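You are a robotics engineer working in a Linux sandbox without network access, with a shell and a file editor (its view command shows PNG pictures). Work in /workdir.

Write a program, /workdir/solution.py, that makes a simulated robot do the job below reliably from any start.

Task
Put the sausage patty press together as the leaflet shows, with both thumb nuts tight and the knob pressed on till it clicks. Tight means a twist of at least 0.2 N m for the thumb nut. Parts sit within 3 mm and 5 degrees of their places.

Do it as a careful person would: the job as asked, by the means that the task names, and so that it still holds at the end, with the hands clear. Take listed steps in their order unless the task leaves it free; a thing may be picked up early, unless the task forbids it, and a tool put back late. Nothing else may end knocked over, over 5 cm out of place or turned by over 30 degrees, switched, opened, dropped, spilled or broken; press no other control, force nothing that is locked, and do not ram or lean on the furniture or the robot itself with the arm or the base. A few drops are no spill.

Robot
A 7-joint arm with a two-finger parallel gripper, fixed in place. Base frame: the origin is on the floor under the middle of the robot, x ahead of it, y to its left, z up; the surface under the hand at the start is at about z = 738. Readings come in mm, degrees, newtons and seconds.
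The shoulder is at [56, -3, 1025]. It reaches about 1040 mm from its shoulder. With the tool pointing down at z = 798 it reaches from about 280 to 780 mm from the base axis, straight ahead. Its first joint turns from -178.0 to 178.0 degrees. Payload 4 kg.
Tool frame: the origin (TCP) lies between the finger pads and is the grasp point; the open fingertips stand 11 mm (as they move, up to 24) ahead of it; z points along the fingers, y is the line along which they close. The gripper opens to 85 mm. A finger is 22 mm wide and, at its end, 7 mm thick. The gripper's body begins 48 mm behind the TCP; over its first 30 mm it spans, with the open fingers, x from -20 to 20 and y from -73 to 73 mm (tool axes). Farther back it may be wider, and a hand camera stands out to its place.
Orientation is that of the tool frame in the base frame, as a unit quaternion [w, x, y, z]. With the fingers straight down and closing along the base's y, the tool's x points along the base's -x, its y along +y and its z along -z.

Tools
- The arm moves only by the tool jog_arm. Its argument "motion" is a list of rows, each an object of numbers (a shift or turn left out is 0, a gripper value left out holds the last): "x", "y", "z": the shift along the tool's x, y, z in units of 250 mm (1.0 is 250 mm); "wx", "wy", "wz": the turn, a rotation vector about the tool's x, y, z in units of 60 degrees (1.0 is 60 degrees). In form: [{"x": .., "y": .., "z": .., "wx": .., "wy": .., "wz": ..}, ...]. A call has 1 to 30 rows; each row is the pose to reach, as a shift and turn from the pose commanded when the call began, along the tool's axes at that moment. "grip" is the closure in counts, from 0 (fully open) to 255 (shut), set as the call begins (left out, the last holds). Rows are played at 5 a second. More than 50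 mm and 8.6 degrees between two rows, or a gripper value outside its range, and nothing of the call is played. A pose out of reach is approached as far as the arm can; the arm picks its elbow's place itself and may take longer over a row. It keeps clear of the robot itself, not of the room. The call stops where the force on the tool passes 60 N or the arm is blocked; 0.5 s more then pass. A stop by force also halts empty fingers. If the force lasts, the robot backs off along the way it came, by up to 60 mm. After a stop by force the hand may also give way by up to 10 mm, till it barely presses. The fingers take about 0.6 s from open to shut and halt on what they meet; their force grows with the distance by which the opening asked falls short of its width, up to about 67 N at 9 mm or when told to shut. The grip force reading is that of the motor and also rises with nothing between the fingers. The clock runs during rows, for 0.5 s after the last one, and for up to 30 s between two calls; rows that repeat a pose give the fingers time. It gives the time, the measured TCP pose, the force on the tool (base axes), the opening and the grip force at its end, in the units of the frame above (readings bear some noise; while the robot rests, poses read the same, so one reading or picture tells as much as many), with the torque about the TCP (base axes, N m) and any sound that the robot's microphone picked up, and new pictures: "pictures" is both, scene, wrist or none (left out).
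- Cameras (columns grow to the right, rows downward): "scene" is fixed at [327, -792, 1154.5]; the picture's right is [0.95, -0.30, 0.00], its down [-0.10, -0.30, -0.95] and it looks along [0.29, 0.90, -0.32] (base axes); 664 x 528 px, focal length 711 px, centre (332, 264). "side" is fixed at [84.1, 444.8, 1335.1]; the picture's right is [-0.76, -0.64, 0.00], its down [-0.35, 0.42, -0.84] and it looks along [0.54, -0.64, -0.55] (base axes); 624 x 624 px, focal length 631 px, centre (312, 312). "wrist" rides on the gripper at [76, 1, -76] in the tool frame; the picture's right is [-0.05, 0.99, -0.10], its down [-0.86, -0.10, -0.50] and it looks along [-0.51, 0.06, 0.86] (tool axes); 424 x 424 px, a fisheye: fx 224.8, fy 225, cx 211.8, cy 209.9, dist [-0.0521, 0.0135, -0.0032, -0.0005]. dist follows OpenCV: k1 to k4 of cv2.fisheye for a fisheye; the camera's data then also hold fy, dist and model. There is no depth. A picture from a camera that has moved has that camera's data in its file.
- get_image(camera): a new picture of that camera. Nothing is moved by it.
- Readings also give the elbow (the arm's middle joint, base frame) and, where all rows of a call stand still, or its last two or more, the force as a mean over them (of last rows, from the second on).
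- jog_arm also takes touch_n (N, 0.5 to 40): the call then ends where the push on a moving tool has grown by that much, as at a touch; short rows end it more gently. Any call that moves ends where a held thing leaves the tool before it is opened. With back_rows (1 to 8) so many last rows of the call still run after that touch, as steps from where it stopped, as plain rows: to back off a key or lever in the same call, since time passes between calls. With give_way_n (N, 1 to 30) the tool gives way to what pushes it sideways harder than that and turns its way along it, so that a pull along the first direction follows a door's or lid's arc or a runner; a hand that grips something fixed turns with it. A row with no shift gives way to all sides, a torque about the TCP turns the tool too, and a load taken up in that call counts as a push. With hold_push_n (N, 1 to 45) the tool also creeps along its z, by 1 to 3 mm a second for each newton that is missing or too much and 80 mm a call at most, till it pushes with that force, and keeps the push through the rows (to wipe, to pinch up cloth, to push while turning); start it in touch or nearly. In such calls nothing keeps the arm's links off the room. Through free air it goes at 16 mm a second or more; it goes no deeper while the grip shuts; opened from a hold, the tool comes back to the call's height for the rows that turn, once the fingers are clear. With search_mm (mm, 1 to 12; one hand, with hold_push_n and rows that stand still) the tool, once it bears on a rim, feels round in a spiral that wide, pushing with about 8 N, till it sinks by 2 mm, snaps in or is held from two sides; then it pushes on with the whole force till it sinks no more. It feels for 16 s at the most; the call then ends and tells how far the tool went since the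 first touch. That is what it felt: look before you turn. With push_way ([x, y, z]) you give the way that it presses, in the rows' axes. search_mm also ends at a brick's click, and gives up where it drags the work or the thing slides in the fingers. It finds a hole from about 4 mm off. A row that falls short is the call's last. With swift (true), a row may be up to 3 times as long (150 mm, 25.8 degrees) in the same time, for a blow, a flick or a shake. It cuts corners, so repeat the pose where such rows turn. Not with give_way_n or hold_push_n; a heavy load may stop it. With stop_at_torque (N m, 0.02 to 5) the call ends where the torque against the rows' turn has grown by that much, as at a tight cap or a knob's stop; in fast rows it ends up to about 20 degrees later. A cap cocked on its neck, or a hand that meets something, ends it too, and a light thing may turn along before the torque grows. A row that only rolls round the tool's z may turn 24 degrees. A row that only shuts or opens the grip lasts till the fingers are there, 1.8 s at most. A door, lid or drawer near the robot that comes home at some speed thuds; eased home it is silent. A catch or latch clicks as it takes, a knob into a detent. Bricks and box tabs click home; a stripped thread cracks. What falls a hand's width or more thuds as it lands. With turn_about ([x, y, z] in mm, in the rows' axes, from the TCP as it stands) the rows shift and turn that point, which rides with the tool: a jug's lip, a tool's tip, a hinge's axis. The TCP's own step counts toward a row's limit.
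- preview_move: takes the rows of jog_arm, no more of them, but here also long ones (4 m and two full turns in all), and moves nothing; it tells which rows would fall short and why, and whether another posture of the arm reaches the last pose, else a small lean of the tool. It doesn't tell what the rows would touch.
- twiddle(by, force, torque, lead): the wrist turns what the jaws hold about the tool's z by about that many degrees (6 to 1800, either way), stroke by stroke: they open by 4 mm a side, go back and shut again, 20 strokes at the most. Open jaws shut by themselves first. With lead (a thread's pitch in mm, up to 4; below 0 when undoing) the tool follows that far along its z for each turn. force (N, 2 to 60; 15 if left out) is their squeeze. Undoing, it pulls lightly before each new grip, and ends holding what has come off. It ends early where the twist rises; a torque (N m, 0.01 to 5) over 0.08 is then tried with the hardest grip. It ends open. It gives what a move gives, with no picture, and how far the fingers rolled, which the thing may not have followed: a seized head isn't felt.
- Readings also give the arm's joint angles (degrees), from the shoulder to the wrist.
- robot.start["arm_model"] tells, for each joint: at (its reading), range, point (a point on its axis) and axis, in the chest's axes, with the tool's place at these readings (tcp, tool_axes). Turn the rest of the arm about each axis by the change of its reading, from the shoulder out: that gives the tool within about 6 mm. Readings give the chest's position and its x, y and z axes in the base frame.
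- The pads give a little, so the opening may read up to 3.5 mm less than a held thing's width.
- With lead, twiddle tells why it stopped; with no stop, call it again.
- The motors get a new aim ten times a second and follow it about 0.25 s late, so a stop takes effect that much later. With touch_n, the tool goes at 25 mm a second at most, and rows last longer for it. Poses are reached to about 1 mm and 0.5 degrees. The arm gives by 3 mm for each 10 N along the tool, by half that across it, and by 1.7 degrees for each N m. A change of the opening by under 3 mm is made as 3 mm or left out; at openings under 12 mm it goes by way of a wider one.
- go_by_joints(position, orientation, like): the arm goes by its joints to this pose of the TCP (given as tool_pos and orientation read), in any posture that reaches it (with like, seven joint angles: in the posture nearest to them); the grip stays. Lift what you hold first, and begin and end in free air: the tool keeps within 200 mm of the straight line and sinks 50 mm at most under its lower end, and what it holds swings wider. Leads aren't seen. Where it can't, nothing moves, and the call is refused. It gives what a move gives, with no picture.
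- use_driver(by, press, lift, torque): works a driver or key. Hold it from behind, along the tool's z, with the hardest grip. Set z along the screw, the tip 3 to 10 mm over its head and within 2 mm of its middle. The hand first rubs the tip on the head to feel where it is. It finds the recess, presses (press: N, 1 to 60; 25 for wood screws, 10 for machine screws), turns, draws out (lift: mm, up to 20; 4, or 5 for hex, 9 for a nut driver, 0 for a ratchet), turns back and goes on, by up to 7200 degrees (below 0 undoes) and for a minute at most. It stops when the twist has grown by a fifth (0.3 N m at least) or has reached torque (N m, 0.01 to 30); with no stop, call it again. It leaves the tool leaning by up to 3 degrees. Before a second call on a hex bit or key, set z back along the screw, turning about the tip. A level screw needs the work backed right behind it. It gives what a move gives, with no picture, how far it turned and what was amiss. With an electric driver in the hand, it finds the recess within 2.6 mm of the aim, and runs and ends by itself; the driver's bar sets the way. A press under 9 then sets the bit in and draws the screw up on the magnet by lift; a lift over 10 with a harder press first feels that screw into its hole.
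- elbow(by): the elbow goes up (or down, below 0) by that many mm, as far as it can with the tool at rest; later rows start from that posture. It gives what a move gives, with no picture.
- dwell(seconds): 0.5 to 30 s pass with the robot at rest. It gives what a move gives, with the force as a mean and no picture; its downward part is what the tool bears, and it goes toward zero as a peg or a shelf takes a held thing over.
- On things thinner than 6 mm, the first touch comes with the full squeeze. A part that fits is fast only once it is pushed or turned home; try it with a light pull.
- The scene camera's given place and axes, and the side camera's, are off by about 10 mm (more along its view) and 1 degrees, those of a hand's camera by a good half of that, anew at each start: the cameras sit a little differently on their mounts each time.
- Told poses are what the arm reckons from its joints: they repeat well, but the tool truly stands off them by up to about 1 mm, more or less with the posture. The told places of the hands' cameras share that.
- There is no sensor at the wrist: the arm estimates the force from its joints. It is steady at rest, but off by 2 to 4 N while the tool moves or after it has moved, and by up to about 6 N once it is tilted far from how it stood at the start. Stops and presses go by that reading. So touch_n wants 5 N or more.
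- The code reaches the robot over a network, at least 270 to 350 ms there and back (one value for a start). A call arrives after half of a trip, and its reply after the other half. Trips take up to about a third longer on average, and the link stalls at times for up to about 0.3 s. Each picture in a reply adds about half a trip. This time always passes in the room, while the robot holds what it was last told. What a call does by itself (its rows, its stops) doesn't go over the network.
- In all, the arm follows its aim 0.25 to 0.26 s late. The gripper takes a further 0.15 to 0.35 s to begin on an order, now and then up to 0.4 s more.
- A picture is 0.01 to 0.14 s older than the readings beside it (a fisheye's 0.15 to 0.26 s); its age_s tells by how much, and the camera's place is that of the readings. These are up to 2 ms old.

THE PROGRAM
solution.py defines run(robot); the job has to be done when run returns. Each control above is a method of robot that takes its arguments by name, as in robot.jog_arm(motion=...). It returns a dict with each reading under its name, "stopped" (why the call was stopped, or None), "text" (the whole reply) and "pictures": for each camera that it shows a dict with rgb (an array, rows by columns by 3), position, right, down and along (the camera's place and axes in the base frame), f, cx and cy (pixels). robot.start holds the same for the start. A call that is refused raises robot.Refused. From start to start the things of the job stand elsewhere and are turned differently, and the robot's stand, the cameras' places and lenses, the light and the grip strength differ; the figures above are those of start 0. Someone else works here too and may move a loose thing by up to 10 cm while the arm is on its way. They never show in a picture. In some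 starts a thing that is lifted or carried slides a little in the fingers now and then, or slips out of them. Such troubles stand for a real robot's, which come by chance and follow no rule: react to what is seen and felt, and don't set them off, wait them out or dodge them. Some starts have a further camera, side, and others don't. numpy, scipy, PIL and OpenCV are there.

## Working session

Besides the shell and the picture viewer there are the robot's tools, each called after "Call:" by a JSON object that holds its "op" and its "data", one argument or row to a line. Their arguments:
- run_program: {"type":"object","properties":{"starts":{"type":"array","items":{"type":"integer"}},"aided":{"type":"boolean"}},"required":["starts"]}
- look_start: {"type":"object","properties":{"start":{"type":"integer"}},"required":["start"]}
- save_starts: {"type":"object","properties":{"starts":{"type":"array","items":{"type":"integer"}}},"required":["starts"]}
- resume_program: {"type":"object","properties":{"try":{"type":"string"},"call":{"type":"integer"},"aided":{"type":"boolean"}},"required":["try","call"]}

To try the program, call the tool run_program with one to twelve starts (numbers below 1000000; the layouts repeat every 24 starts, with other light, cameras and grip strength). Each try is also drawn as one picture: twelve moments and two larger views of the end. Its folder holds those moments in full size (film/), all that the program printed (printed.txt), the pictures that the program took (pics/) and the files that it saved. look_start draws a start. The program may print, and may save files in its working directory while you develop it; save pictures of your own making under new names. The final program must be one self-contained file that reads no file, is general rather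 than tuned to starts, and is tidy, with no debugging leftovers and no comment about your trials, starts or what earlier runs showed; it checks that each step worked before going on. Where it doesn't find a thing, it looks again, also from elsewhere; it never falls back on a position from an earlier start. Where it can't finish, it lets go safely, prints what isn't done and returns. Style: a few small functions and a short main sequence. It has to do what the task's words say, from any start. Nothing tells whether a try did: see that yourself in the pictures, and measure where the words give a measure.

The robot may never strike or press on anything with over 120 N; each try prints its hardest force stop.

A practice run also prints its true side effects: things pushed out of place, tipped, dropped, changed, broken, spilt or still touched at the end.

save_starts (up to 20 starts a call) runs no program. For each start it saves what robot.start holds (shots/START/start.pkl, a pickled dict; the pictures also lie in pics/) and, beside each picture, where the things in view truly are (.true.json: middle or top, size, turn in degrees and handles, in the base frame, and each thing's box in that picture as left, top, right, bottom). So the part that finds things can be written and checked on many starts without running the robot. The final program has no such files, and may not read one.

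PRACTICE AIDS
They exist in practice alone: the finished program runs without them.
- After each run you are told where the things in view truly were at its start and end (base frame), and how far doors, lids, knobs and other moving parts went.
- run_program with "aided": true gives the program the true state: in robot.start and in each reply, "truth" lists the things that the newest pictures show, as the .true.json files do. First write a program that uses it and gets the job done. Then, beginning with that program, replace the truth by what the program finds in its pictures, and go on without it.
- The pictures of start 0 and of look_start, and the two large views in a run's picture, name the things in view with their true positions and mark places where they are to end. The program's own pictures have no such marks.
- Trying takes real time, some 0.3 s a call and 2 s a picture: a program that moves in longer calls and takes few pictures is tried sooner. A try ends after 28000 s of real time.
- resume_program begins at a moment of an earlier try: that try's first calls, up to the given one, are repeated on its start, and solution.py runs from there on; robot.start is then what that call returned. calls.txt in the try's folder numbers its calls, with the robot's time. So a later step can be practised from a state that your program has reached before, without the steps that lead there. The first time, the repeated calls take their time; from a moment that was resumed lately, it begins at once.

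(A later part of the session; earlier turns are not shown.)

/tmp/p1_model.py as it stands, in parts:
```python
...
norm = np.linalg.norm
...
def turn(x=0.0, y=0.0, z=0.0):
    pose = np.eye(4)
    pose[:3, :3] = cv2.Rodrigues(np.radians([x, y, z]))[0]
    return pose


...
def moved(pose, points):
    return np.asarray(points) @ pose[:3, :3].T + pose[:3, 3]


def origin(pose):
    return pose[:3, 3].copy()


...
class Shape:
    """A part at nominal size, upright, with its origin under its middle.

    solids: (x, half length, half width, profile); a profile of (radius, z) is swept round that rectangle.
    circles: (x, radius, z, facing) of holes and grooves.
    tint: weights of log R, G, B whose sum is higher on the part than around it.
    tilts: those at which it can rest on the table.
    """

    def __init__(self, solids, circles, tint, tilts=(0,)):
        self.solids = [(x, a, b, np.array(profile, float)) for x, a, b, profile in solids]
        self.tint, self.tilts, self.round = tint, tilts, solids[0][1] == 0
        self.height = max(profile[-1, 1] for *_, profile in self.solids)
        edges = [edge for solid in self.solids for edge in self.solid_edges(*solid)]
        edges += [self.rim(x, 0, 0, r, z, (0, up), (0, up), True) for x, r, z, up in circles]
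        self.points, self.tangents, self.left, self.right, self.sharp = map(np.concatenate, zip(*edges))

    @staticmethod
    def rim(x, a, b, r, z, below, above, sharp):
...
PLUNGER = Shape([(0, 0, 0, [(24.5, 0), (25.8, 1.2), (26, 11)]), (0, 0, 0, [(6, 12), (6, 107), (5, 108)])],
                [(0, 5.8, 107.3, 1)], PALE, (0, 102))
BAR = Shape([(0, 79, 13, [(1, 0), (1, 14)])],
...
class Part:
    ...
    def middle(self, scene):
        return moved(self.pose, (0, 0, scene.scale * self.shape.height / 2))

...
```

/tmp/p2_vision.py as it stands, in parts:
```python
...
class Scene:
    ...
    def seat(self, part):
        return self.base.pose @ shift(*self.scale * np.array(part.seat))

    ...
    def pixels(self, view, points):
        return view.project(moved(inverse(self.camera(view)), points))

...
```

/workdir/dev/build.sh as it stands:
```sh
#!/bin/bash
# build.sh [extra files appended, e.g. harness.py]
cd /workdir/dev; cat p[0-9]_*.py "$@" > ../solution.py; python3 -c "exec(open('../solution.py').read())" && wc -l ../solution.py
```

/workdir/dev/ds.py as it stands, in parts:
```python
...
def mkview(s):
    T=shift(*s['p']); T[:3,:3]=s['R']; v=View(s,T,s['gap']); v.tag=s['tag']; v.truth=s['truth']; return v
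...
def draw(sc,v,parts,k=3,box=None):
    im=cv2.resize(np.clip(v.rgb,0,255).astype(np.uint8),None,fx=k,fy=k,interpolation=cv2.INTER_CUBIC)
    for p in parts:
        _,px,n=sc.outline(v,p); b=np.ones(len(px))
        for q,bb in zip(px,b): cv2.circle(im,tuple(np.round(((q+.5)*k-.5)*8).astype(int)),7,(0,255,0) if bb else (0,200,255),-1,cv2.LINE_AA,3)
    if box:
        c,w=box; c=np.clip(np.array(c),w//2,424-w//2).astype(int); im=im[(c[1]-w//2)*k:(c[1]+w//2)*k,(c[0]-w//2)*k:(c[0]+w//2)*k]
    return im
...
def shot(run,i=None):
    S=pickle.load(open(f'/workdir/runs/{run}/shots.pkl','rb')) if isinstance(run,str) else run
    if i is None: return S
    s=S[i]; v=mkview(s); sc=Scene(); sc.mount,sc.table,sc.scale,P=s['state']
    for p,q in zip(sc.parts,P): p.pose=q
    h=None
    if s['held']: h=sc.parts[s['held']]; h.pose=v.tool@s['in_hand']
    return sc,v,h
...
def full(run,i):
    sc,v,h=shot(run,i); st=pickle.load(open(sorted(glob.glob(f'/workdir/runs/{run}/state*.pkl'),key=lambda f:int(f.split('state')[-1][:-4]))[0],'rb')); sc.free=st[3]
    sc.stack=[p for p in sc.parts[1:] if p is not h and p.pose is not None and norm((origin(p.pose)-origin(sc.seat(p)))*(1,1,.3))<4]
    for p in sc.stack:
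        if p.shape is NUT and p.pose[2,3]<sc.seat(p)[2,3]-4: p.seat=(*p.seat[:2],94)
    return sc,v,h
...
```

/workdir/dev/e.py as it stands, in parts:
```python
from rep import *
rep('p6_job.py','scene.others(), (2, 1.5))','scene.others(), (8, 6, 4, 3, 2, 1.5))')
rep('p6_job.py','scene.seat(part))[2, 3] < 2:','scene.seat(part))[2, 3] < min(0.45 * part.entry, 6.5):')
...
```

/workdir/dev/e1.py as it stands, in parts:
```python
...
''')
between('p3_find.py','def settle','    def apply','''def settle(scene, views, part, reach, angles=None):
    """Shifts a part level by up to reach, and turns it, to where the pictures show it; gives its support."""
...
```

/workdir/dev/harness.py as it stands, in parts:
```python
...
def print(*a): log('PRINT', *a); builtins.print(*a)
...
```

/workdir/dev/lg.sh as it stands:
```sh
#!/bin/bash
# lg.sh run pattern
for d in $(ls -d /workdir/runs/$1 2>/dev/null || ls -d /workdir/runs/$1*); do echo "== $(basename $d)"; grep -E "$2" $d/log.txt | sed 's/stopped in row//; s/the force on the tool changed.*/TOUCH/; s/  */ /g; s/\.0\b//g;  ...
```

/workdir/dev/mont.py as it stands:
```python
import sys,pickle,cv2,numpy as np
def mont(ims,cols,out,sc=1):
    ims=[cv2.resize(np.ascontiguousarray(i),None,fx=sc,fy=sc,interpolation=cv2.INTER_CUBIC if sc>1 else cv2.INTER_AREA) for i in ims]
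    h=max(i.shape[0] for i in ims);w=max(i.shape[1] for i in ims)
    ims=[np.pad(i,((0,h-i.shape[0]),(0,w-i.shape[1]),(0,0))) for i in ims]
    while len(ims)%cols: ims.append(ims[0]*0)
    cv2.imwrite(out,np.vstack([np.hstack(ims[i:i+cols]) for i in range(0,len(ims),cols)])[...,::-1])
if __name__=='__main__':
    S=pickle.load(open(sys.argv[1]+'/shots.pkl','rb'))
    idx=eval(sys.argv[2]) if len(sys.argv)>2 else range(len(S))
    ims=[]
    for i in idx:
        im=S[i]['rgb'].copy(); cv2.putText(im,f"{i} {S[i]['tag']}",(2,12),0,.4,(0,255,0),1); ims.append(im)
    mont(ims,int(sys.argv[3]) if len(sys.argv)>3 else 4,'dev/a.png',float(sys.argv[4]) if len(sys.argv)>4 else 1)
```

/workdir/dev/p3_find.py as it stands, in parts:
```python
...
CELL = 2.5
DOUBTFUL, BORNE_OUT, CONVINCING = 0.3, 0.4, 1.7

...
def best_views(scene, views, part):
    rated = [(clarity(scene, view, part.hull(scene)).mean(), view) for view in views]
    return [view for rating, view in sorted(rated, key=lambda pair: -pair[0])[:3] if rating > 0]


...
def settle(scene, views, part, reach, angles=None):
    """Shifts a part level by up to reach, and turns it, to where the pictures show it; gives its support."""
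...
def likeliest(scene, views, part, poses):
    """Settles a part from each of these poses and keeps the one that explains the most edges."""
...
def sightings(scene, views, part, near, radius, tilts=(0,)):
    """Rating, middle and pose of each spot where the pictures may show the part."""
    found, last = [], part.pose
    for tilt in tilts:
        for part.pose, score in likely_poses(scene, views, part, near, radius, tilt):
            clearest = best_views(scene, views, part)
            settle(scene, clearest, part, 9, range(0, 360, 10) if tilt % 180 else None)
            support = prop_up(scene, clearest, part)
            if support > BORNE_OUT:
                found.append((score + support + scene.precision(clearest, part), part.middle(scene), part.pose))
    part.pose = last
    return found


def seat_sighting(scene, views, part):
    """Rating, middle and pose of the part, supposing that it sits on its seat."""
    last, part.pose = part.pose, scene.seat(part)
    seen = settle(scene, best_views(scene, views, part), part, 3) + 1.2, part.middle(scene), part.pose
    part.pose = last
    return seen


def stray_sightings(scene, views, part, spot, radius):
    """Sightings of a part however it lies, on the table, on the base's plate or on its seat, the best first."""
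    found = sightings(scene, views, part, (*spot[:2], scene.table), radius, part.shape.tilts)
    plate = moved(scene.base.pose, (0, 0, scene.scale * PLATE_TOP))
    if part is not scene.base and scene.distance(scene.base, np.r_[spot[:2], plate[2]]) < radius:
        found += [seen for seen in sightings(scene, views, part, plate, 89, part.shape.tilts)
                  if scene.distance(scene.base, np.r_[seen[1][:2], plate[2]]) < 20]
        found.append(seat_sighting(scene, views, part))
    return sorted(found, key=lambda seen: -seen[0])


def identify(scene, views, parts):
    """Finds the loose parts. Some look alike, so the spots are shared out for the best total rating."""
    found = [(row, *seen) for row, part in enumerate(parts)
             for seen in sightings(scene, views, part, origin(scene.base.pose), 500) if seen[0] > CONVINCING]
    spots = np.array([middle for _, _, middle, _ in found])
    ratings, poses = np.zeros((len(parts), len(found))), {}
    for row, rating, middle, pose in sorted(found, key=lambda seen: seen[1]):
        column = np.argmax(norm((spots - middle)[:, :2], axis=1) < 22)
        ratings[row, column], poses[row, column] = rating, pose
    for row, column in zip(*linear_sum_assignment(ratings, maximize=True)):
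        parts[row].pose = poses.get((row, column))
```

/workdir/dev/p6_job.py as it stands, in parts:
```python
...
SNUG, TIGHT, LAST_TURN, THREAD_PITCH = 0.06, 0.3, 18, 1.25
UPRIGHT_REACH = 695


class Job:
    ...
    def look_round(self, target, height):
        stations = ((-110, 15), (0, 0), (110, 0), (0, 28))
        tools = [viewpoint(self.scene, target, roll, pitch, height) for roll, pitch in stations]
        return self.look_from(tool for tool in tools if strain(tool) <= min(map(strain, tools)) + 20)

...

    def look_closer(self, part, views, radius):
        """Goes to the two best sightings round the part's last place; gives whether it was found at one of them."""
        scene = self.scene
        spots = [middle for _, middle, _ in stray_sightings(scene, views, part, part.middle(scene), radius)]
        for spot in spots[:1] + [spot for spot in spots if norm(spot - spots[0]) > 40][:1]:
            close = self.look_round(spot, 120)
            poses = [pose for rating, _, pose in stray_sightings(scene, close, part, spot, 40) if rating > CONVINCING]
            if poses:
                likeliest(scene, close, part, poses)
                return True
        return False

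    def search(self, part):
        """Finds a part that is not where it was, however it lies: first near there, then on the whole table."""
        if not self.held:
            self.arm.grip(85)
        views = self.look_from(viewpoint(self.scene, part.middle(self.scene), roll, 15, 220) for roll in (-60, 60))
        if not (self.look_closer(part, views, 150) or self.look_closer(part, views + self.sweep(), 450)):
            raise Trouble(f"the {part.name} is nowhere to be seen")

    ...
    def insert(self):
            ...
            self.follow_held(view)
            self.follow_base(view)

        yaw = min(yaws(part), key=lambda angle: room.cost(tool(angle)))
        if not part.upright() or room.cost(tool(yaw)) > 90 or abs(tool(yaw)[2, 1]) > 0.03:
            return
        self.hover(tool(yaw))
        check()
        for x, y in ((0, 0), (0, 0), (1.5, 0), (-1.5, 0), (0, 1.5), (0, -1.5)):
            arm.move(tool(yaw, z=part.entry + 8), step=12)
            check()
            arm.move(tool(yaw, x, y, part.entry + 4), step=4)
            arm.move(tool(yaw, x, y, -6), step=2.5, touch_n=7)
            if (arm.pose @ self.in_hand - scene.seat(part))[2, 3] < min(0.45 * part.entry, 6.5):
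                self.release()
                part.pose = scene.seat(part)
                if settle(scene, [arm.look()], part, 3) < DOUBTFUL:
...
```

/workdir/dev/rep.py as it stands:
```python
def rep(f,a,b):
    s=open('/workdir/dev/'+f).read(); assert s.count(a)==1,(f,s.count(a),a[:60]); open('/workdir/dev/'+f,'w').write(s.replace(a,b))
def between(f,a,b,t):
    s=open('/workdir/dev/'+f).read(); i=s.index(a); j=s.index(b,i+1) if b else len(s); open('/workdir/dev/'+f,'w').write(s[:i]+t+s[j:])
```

```bash
cd /workdir/dev && grep "sight plunger" ../runs/027_start1022/log.txt | grep -E " [012]s [0-9]" | grep -v " 780\]" | cut -c1-150 | head -20; python3 - <<'E'
from rep import *
rep('p1_model.py','''    tilts: those at which it can rest on the table.
    """

    def __init__(self, solids, circles, tint, tilts=(0,)):''','''    tilts: those at which it can rest on the table.
    convincing: the rating that a sighting of it needs.
    """

    def __init__(self, solids, circles, tint, tilts=(0,), convincing=1.7):''')
rep('p1_model.py','''        self.tint, self.tilts, self.round = tint, tilts, solids[0][1] == 0''','''        self.tint, self.tilts, self.convincing, self.round = tint, tilts, convincing, solids[0][1] == 0''')
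rep('p1_model.py','PALE, (0, 102))','PALE, (0, 102), convincing=1.4)')
rep('p3_find.py','DOUBTFUL, BORNE_OUT, CONVINCING = 0.3, 0.4, 1.7','DOUBTFUL, BORNE_OUT = 0.3, 0.4')
rep('p3_find.py','''    found = [(row, *seen) for row, part in enumerate(parts)
             for seen in sightings(scene, views, part, origin(scene.base.pose), 500) if seen[0] > CONVINCING]''','''    near = origin(scene.base.pose)
    found = [(row, *seen) for row, part in enumerate(parts)
             for seen in sightings(scene, views, part, near, 500) if seen[0] > part.shape.convincing]''')
between('p6_job.py','    def look_closer','    def search(self','''    def look_closer(self, part, views, radius):
        """Goes to the three best sightings round the part's last place; gives whether it was found at one of them."""
        scene, last, visited = self.scene, part.middle(self.scene), []
        found = stray_sightings(scene, views, part, last, radius)
        for _, spot, _ in sorted(found, key=lambda seen: norm(seen[1] - last) / 600 - seen[0]):
            if len(visited) < 3 and all(norm(spot - other) > 40 for other in visited):
                visited.append(spot)
                close = self.look_round(spot, 120)
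                poses = [pose for rating, _, pose in stray_sightings(scene, close, part, spot, 40)
                         if rating > part.shape.convincing]
                if poses:
                    likeliest(scene, close, part, poses)
                    return True
        return False

''')
rep('p3_find.py','''on the base's plate or on its seat, the best first."""''','''on the base's plate or on its seat."""''')
rep('p3_find.py','''    return sorted(found, key=lambda seen: -seen[0])
''','''    return found
''')
rep('p3_find.py','''part, 3) + 1.2, part.middle(scene), part.pose
    part.pose = last
    return seen''','''part, 3) + 1.2, part.middle(scene), part.pose
    part.pose = last
    return seen''')
between('p3_find.py','def seat_sighting','def stray_sightings','''def seat_sighting(scene, views, part):
    """Rating, middle and pose of the part, supposing that it sits on its seat."""
    last, part.pose = part.pose, scene.seat(part)
    support = settle(scene, best_views(scene, views, part), part, 3)
    seen = part.shape.convincing + support - 0.5, part.middle(scene), part.pose
    part.pose = last
    return seen


''')
E
./lg.sh 027_start1029 'bar|touch|PRINT' 220 | sed -n 5,60p
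```

```text
   sight plunger v54 2s 1.60(0.46) [558 257 762] t102; TRUE []
   sight plunger v77 2s 1.64(0.47) [557 257 762] t102; TRUE []
   sight plunger v90 2s 1.82(0.54) [558 256 762] t102; TRUE []
   sight plunger v99 1s 1.55(0.49) [609  58 762] t102; TRUE []
   sight plunger v115 1s 1.59(0.48) [609  58 762] t102; TRUE []
   sight plunger v141 2s 1.63(0.48) [609  58 762] t102; TRUE []
   sight plunger v157 1s 1.37(0.42) [602  56 762] t102; TRUE []
   sight plunger v199 1s 1.58(0.47) [609  58 762] t102; TRUE []
   sight plunger v205 2s 1.58(0.49) [609  58 762] t102; TRUE []
   sight plunger v221 1s 1.56(0.46) [609  58 762] t102; TRUE []
 PRINT Trying again: the disc has slid in the fingers.
 #83 jog_arm t 184 {'touch_n': 7} [532.7, 97.7, 756.3] F [.5, -.9, .8] T [.18, .15, .16] gap 52.8 j [ .2 35.9 .3] 9: TOUCH
 PRINT Trying again: the held thing left the tool.
 #157 jog_arm t 332 {'touch_n': 7} [441.5, 368.5, 783.1] F [.8, .5, .9] T [-.15, .11, .2] gap 59.5 j [ -5.7 45.7 -10.3] 10: TOUCH
 #181 jog_arm t 369 {'touch_n': 7} [440.4, 368.2, 860.4] F [-.2, 0, -.9] T [.06, .18, .15] gap 11.7 j [-10.8 42.6 3.2] 14: TOUCH
 > put_on bar call 185
 > pick bar call 185
 settle bar v47 .89->.89 d(tool) [-.2 -.1 -. ] rot .1 
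 settle bar v48 .85->.88 d(tool) [-.3 -.3 -. ] rot .1 
 PRINT Trying again: the held thing left the tool.
 > search bar call 199
 sight bar v50 1s 2.97(.88) [671 413 740] t0; TRUE []
 sight bar v54 0s 3.00(.89) [671 413 740] t0; TRUE []
 settle bar v54 .90->.90 d(tool) [ . .2 -. ] rot 0 
 > pick bar call 218
 settle bar v55 .88->.88 d(tool) [.2 . . ] rot 0 
 settle bar v56 .84->.87 d(tool) [-.8 .1 -.1] rot 0 
 settle bar v57 .84->.85 d(tool) [.2 .1 . ] rot 0 | was 
 settle bar v58 .62->.69 d(tool) [ .5 -.1 .1] rot 0 | was 
 settle bar v59 .61->.67 d(tool) [.5 .3 .1] rot 0 | was 
 #238 jog_arm t 472 {'touch_n': 7} [441.8, 365.9, 898.4] F [-.4, 1.6, -.1] T [-.18, -.01, .11] gap 28.1 j [-11.5 50.9 40. ] 5: TOUCH
 settle bar v60 .64->.69 d(tool) [.6 .2 .1] rot 0 | was 
 #244 jog_arm t 480 {'touch_n': 7} [441.2, 365.9, 898.6] F [-.4, .2, -.4] T [.11, .05, .09] gap 28.1 j [-11.3 49.9 39.1] 5: TOUCH
 settle bar v61 .64->.68 d(tool) [.4 .2 .1] rot 0 | was 
 #250 jog_arm t 487 {'touch_n': 7} [442.3, 366, 898.4] F [-.3, -.8, -.5] T [.18, .03, .19] gap 28.1 j [-11.7 50.8 39.8] 5: TOUCH
 settle bar v62 .63->.67 d(tool) [.5 .1 .1] rot 0 | was 
 #256 jog_arm t 495 {'touch_n': 7} [440, 365.7, 898.7] F [-.7, -.9, -.1] T [.19, -.06, .28] gap 28.1 j [-11.6 50.8 39. ] 5: TOUCH
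 settle bar v63 .62->.68 d(tool) [.4 .3 .1] rot 0 | was 
 #262 jog_arm t 502 {'touch_n': 7} [441.4, 367.3, 897.8] F [-.1, .9, -2.6] T [.02, -.08, .2] gap 28.1 j [-11.9 50.7 39.5] 5: TOUCH
 settle bar v64 .62->.67 d(tool) [.5 .3 .1] rot 0 | was 
 #268 jog_arm t 510 {'touch_n': 7} [440.9, 364.4, 898.7] F [.3, .6, .2] T [.06, .04, .14] gap 28.1 j [-11.7 51.2 38.9] 5: TOUCH
 PRINT Trying again: the bar does not go onto its seat.
 #274 jog_arm t 527 {'touch_n': 7} [472.1, 96.6, 762.9] F [1, .2, .9] T [.01, .33, .04] gap 28.1 j [ 3.3 15.2 8.8] 6: TOUCH
 > search bar call 276
 sight bar v66 1s 2.87(.88) [473 97 740] t0; TRUE []
 sight bar v69 1s 2.90(.90) [473 97 740] t0; TRUE []
 settle bar v69 .90->.90 d(tool) [. . .] rot 0 
 > pick bar call 292
 settle bar v70 .87->.87 d(tool) [-.1 -.3 . ] rot .1 
 settle bar v71 .81->.88 d(tool) [-.3 .7 . ] rot 0 
 PRINT Trying again: the held thing left the tool.
 > search bar call 306
 sight bar v73 1s 2.93(.88) [472 101 740] t0; TRUE []
 sight bar v76 1s 2.99(.89) [472 101 740] t0; TRUE []
 settle bar v76 .89->.89 d(tool) [-. . -.] rot 0 
 > pick bar call 322
 settle bar v77 .86->.86 d(tool) [ .2 -.2 -. ] rot .1 
 settle bar v78 -.11->-.06 d(tool) [-1.5 7. -. ] rot 3.5 
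 > search bar call 335
 sight bar v80 1s 3.02(.90) [418 44 740] t0; TRUE []
 sight bar v83 0s 2.99(.90) [418 44 740] t0; TRUE []
 settle bar v83 .90->.90 d(tool) [-. . -.] rot 0 
 settle bar v84 .87->.87 d(tool) [ . . -.] rot .1 
 settle bar v85 .84->.89 d(tool) [-.7 .4 -. ] rot 0 
 settle bar v86 .78->.83 d(tool) [ .2 -.5 . ] rot 0 | was 
 settle bar v87 .68->.71 d(tool) [ 1.1 -.3 . ] rot 0 | was 
```

```bash
cd /workdir/dev && ./lg.sh 027_start1029 '.' 200 | grep -A8 'bar v86' ; ./lg.sh 027_start1029 'plunger v|base v(4|5|6)' 200;  python3 - <<'E'
from ds import *
R='027_start1029'; ims=[]
for i in (58,59,64,87):
    sc,v,h=full(R,i); p=sc.parts[3]; top=moved(p.pose,(0,0,108*sc.scale))
    ims.append(draw(sc,v,[p,h],5,(sc.pixels(v,top),80)))
for i in (58,59,64,87):
    sc,v,h=full(R,i); p=sc.parts[3]; top=moved(p.pose,(0,0,108*sc.scale))
    ims.append(draw(sc,v,[],5,(sc.pixels(v,top),80)))
mont(ims,4,'a.png',1)
E
```

```text
 settle bar v86 .78->.83 d(tool) [ .2 -.5 . ] rot 0 | was 
 > insert call 363
 settle bar v87 .68->.71 d(tool) [ 1.1 -.3 . ] rot 0 | was 
 settle base v87 .87->.86 d(tool) [-.3 -.3 -. ] rot .1 
 settle bar v88 .69->.72 d(tool) [1.2 .1 . ] rot 0 | was 
 settle base v88 .90->.90 d(tool) [-.1 .1 . ] rot 0 
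 #371 jog_arm t 720 {'touch_n': 7} [442, 367.3, 897] F [-.5, .5, .9] T [-.16, .06, .13] gap 28.1 j [-2.1 60.7 38. ] 5: TOUCH
 settle bar v89 .66->.72 d(tool) [ 1.2 -.2 . ] rot 0 | was 
 settle base v89 .92->.92 d(tool) [ .1 -.2 . ] rot .1 
== 027_start1029
 sight plunger v8 4s 2.39(.53) [581 70 787] t0; 2.24(.63) [767 245 787] t0; TRUE []
 settle plunger v41 .66->.66 d(tool) [-.1 .8 -. ] rot 0 
 settle plunger v42 .58->.56 d(tool) [-.2 .3 -. ] rot 0 
 settle plunger v43 .61->.63 d(tool) [-.2 -.3 -. ] rot 0 | was 
 settle plunger v44 .70->.68 d(tool) [-.3 .2 -. ] rot 0 | was 
 settle base v44 .74->.75 d(tool) [ .6 -.1 .1] rot 0 
 settle plunger v45 .72->.69 d(tool) [-. -.7 -. ] rot 0 | was 
 settle base v45 .76->.77 d(tool) [ .1 -. . ] rot .2 
 settle plunger v46 .62->.66 d(tool) [ 1. -.5 .1] rot 0 
 settle base v58 .84->.87 d(tool) [-2.8 -.1 -.4] rot .1 
 settle base v59 .88->.89 d(tool) [.2 .2 . ] rot 0 
 settle base v60 .87->.88 d(tool) [-.1 -.1 -. ] rot 0 
 settle base v61 .87->.86 d(tool) [-.1 .1 -. ] rot .1 
 settle base v62 .87->.87 d(tool) [.2 .1 . ] rot 0 
 settle base v63 .87->.87 d(tool) [-.1 . -. ] rot .1 
 settle base v64 .88->.87 d(tool) [.2 .1 . ] rot 0 
```

View /workdir/dev/a.png

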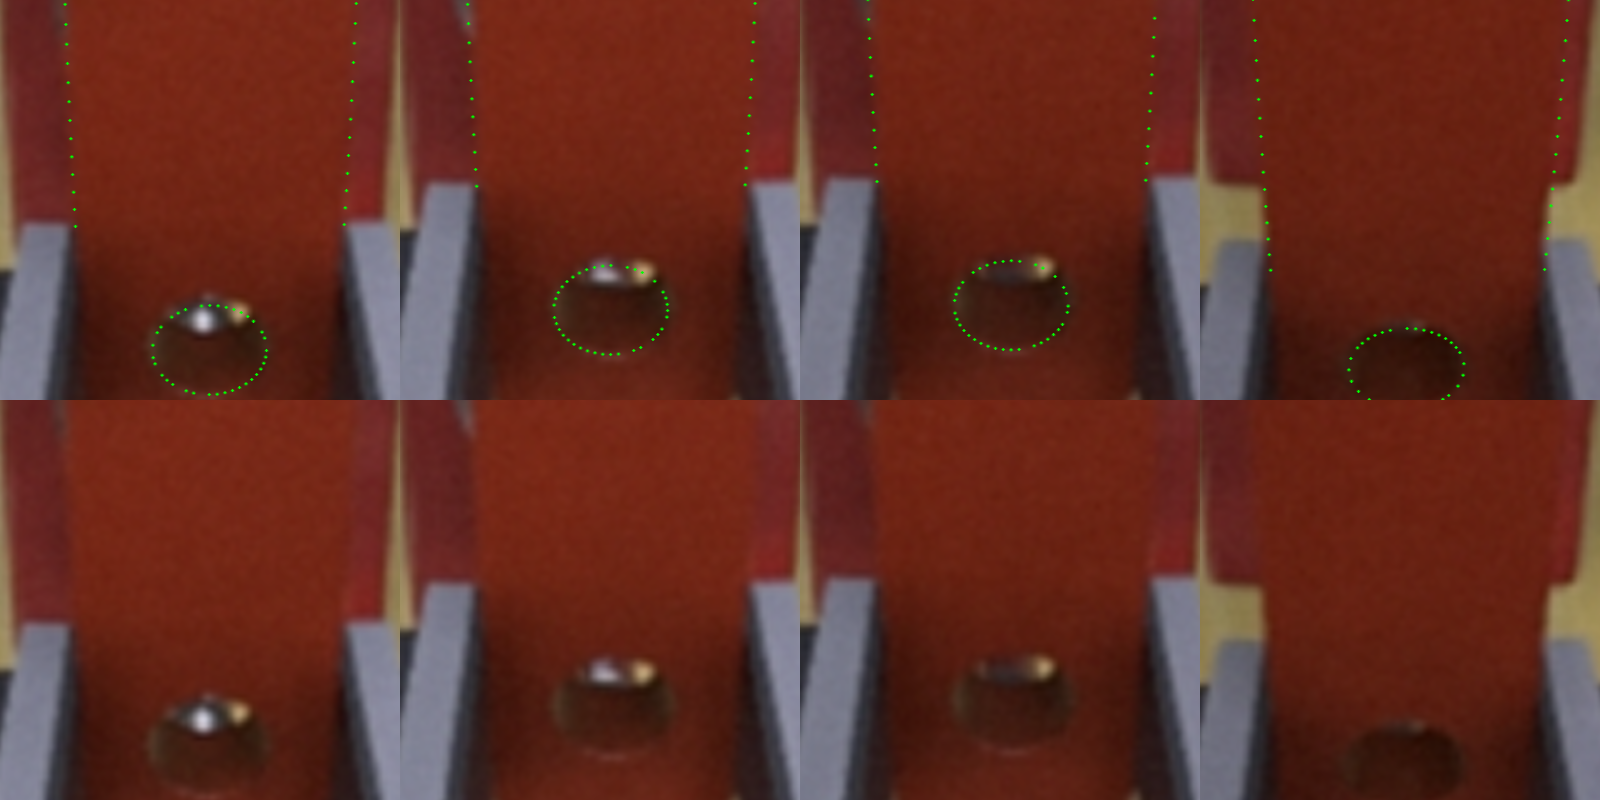

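```bash
cd /workdir/dev; grep -n "convincing\|CONVINCING\|LAST_TURN" p*.py; ./lg.sh 027_start1029 '.' 200 | grep -A6 'bar v89'; cat > t34.py <<'E'
from ds import *
R='027_start1029'; S=shot(R)
for idx in ((46,),range(47,58),range(65,72),range(72,86)):
    sc,v,h=full(R,58 if idx[0]>46 else 46); sc.parts[4].pose=None; V=[mkview(S[i]) for i in idx]; o=[]
    sc.stack=sc.parts[1:4]
    b=best_views(sc,V,sc.base); o.append('%.2f'%settle(sc,b,sc.base,6))
    for p in sc.parts[2:4]:
        s=settle(sc,b,p,4); o.append('%s %.2f %s'%(p.name,s,origin(p.pose-sc.seat(p))))
    print(idx,[V.index(x)+idx[0] for x in b],*o)
E
python3 t34.py
```

```text
p1_model.py:74:    convincing: the rating that a sighting of it needs.
p1_model.py:77:    def __init__(self, solids, circles, tint, tilts=(0,), convincing=1.7):
p1_model.py:79:        self.tint, self.tilts, self.convincing, self.round = tint, tilts, convincing, solids[0][1] == 0
p1_model.py:133:                [(0, 5.8, 107.3, 1)], PALE, (0, 102), convincing=1.4)
p3_find.py:130:    seen = part.shape.convincing + support - 0.5, part.middle(scene), part.pose
p3_find.py:150:             for seen in sightings(scene, views, part, near, 500) if seen[0] > part.shape.convincing]
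p6_job.py:5:SNUG, TIGHT, LAST_TURN, THREAD_PITCH = 0.06, 0.3, 18, 1.25
p6_job.py:93:                         if rating > part.shape.convincing]
p6_job.py:265:        start, stopped = arm.pose, stroke(LAST_TURN, stop_at_torque=TIGHT)
p6_job.py:266:        stroke(max(LAST_TURN - twist(inverse(start) @ arm.pose)[5], 0))
 settle bar v89 .66->.72 d(tool) [ 1.2 -.2 . ] rot 0 | was 
 settle base v89 .92->.92 d(tool) [ .1 -.2 . ] rot .1 
 #377 jog_arm t 728 {'touch_n': 7} [440.3, 367.1, 897] F [-.4, -.6, .9] T [-.01, .01, .06] gap 28.1 j [-2.4 60.6 38.3] 5: TOUCH
 settle bar v90 .64->.72 d(tool) [ .9 -.4 . ] rot 0 | was 
 settle base v90 .89->.90 d(tool) [-. .1 . ] rot 0 
 #383 jog_arm t 735 {'touch_n': 7} [443, 366.6, 896.9] F [-1.7, -.5, -1] T [.07, -.32, .21] gap 28.1 j [-2.6 60.7 38.4] 5: TOUCH
 settle bar v91 .68->.72 d(tool) [ .9 -.1 . ] rot 0 | was 
(46,) [46] 0.76 patty ring 0.68 [-0.23  0.4   0.  ] plunger 0.66 [0.23 0.39 0.  ]
range(47, 58) [53, 51, 50] 0.71 patty ring 0.66 [0.43 0.78 0.  ] plunger 0.56 [0.61 1.29 0.  ]
range(65, 72) [69, 66, 70] 0.68 patty ring 0.56 [0.03 0.81 0.  ] plunger 0.30 [0.35 2.06 0.  ]
range(72, 86) [76, 73, 80] 0.68 patty ring 0.64 [0.1 0.4 0. ] plunger 0.34 [0.03 3.55 0.  ]
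```

```bash
cd /workdir/dev && ./lg.sh 027_start1029 '.' 200 | grep -A14 'bar v91' | grep -v settle; cat > t35.py <<'E'
# insertion tries per part, from logs
import re,glob,sys
for d in sorted(glob.glob('../runs/*')):
    if d.split('/')[-1][:3] not in sys.argv[1:]: continue
    o=[];ins=False
    for l in open(d+'/log.txt'):
        s=l.strip()
        if s.startswith('> put_on'): o.append([s.split()[-3][:4],[]])
        if s.startswith('>'):
            ins=s.startswith('> insert')
            if ins: o[-1][1].append([])
        m=re.search(r"touch_n': 7\} \[.*?, .*?, (.*?)\]",l)
        if m and ins: o[-1][1][-1].append(round(float(m[1])))
    print(d[8:],*['%s%s'%(n,[z for z in L if z]) for n,L in o if any(len(z)>1 for z in L)])
E
python3 t35.py 018 019 025 026 027; python3 - <<'E'
from ds import *
R='027_start1029'; ims=[]; S=shot(R)
sc,_,_=full(R,64); sc.parts[4].pose=None
for i in (51,53,66,69):
    v=mkview(S[i]); p=sc.parts[3]; top=moved(p.pose,(0,0,54*sc.scale))
    ims.append(draw(sc,v,[p,sc.parts[2]],4,(sc.pixels(v,top),100)))
mont(ims,4,'a.png',1)
E
```

```text
 #389 jog_arm t 743 {'touch_n': 7} [439.6, 366.8, 896.9] F [-.4, .1, -.7] T [.05, .04, .02] gap 28.1 j [-2.7 60. 37.8] 5: TOUCH
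 #395 jog_arm t 755 {'touch_n': 7} [441.2, 368.2, 838.1] F [-1.1, -.4, .3] T [.19, -.15, .19] gap 28.1 j [-3. 52.3 37.4] 28: TOUCH
 > put_on first nut call 399
 > pick first nut call 399
 #406 jog_arm t 778 {'grip': 255} [621, 140, 759.5] F [.9, .2, -.2] T [-.14, .1, .21] gap 29.6 j [ 5.7 49.8 35.5] None 
 > insert call 411
018_start0
018_start10 plun[[875, 855]]
018_start14
018_start3
018_start4
018_start6 bar[[877, 852]]
019_start1 bar[[861, 861, 861, 889, 861, 835]]
019_start11
019_start12
019_start13 bar[[865, 837]] nut[[866, 860]]
019_start15 nut[[871, 867]]
019_start16
019_start17
019_start18 bar[[910, 910, 910, 910, 852]]
019_start19 nut[[879, 880, 881, 876]]
019_start7
019_start8
019_start9
025_start2 nut[[870, 871, 872, 864]]
025_start20
025_start21 nut[[867, 862]]
025_start22 plun[[871, 871, 871, 871, 871, 871], [864]] nut[[869, 870, 872, 866]]
025_start23 plun[[895, 873]]
025_start5
026_start1008
026_start1009 plun[[873, 852]] nut[[859, 859, 861, 854]]
026_start1010 nut[[871, 871, 872, 865]]
026_start1011 plun[[882, 862]]
026_start1012 bar[[906, 906, 906, 906, 906, 906], [904, 904, 904, 904, 904, 904], [904, 904, 904, 904, 904, 904], [904, 904, 904, 904, 904, 904], [904, 904, 904, 905, 905, 904], [904, 904, 904, 904, 904, 904], [904, 904, 904, 904, 904, 904], [904, 904, 905, 904, 904, 904], [904, 904, 904, 904, 846, 904], [904, 904, 904, 904, 904, 904], [904, 904, 904, 904, 904, 904], [904, 904, 904, 904, 904, 904], [904, 904, 904, 904, 846]] nut[[869, 869, 869, 869, 869, 869], [868, 868, 868, 868, 868, 868], [868, 868, 875, 868, 868, 868], [868, 868, 875, 868, 868]] nut[[868, 875, 868, 875, 868, 875], [868, 875, 868, 875, 868, 875], [868, 868]] knob[[906, 906, 906, 914, 906, 916], [905, 905, 905, 906, 906, 905], [906, 916, 905, 916, 916, 906], [906, 916, 906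, 916, 906, 916], [905, 915, 905, 916, 915, 905], [906, 916, 905, 916, 916, 916], [905, 915, 905, 916, 915, 916], [916, 916, 905, 916, 905, 916], [916, 916, 905, 916, 916, 916], [905, 905, 905, 916, 905, 915], [905, 916, 905, 916, 906, 915], [906, 906, 905, 916, 915, 906], [905, 905, 905, 916, 905, 915], [905, 916, 906, 916, 905, 916]]
026_start1013
026_start1014
026_start1015
026_start1016 nut[[874, 870]]
026_start1017
026_start1018 nut[[862, 862, 863, 858]]
026_start1019 nut[[868, 868, 869, 863]] nut[[870, 871, 872, 865]]
027_start1020
027_start1021 nut[[865, 865, 867, 860]] nut[[864, 865, 864, 858]]
027_start1022
027_start1023 plun[[884, 863]]
027_start1024
027_start1025 bar[[888, 888, 859, 859, 833]]
027_start1026
027_start1027
027_start1028 nut[[865, 860]]
027_start1029 bar[[898, 899, 898, 899, 898, 899], [897, 897, 897, 897, 838]]
027_start1030
027_start1031 nut[[881, 881, 881, 881, 881, 881], [881, 882, 882, 882, 882, 881], [882, 882, 882, 881, 881, 881], [882, 882, 882, 882, 882, 882], [881, 881, 881, 881, 881, 881], [881, 881, 881, 881, 881, 881], [882, 882, 882, 882, 881, 882], [882, 881, 881, 881, 882, 881]]
```

View /workdir/dev/a.png

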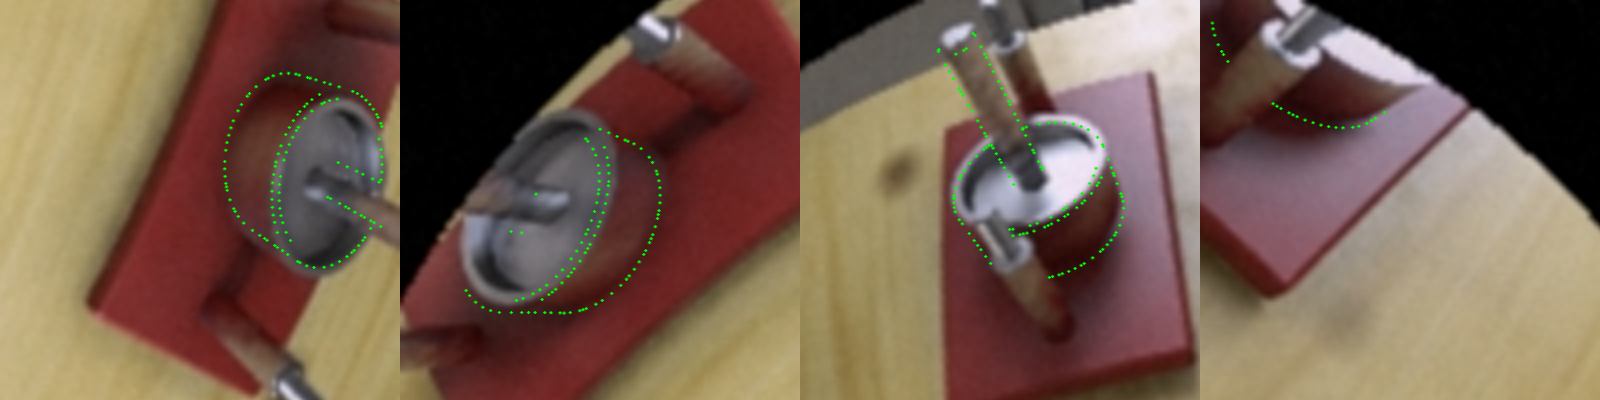

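```bash
cd /workdir/dev && python3 - <<'E'
from rep import *
rep('p6_job.py','for x, y in ((0, 0), (0, 0), (1.5, 0), (-1.5, 0), (0, 1.5), (0, -1.5)):','for x, y, _ in SPIRAL:')
rep('p6_job.py','UPRIGHT_REACH = 695\n','UPRIGHT_REACH = 695\nSPIRAL = [moved(turn(z=42.5 + 137.5 * k), (0.9 * k ** 0.5, 0, 0)) for k in range(10)]\n')
E
./build.sh harness.py
```

```text
1198 ../solution.py
```

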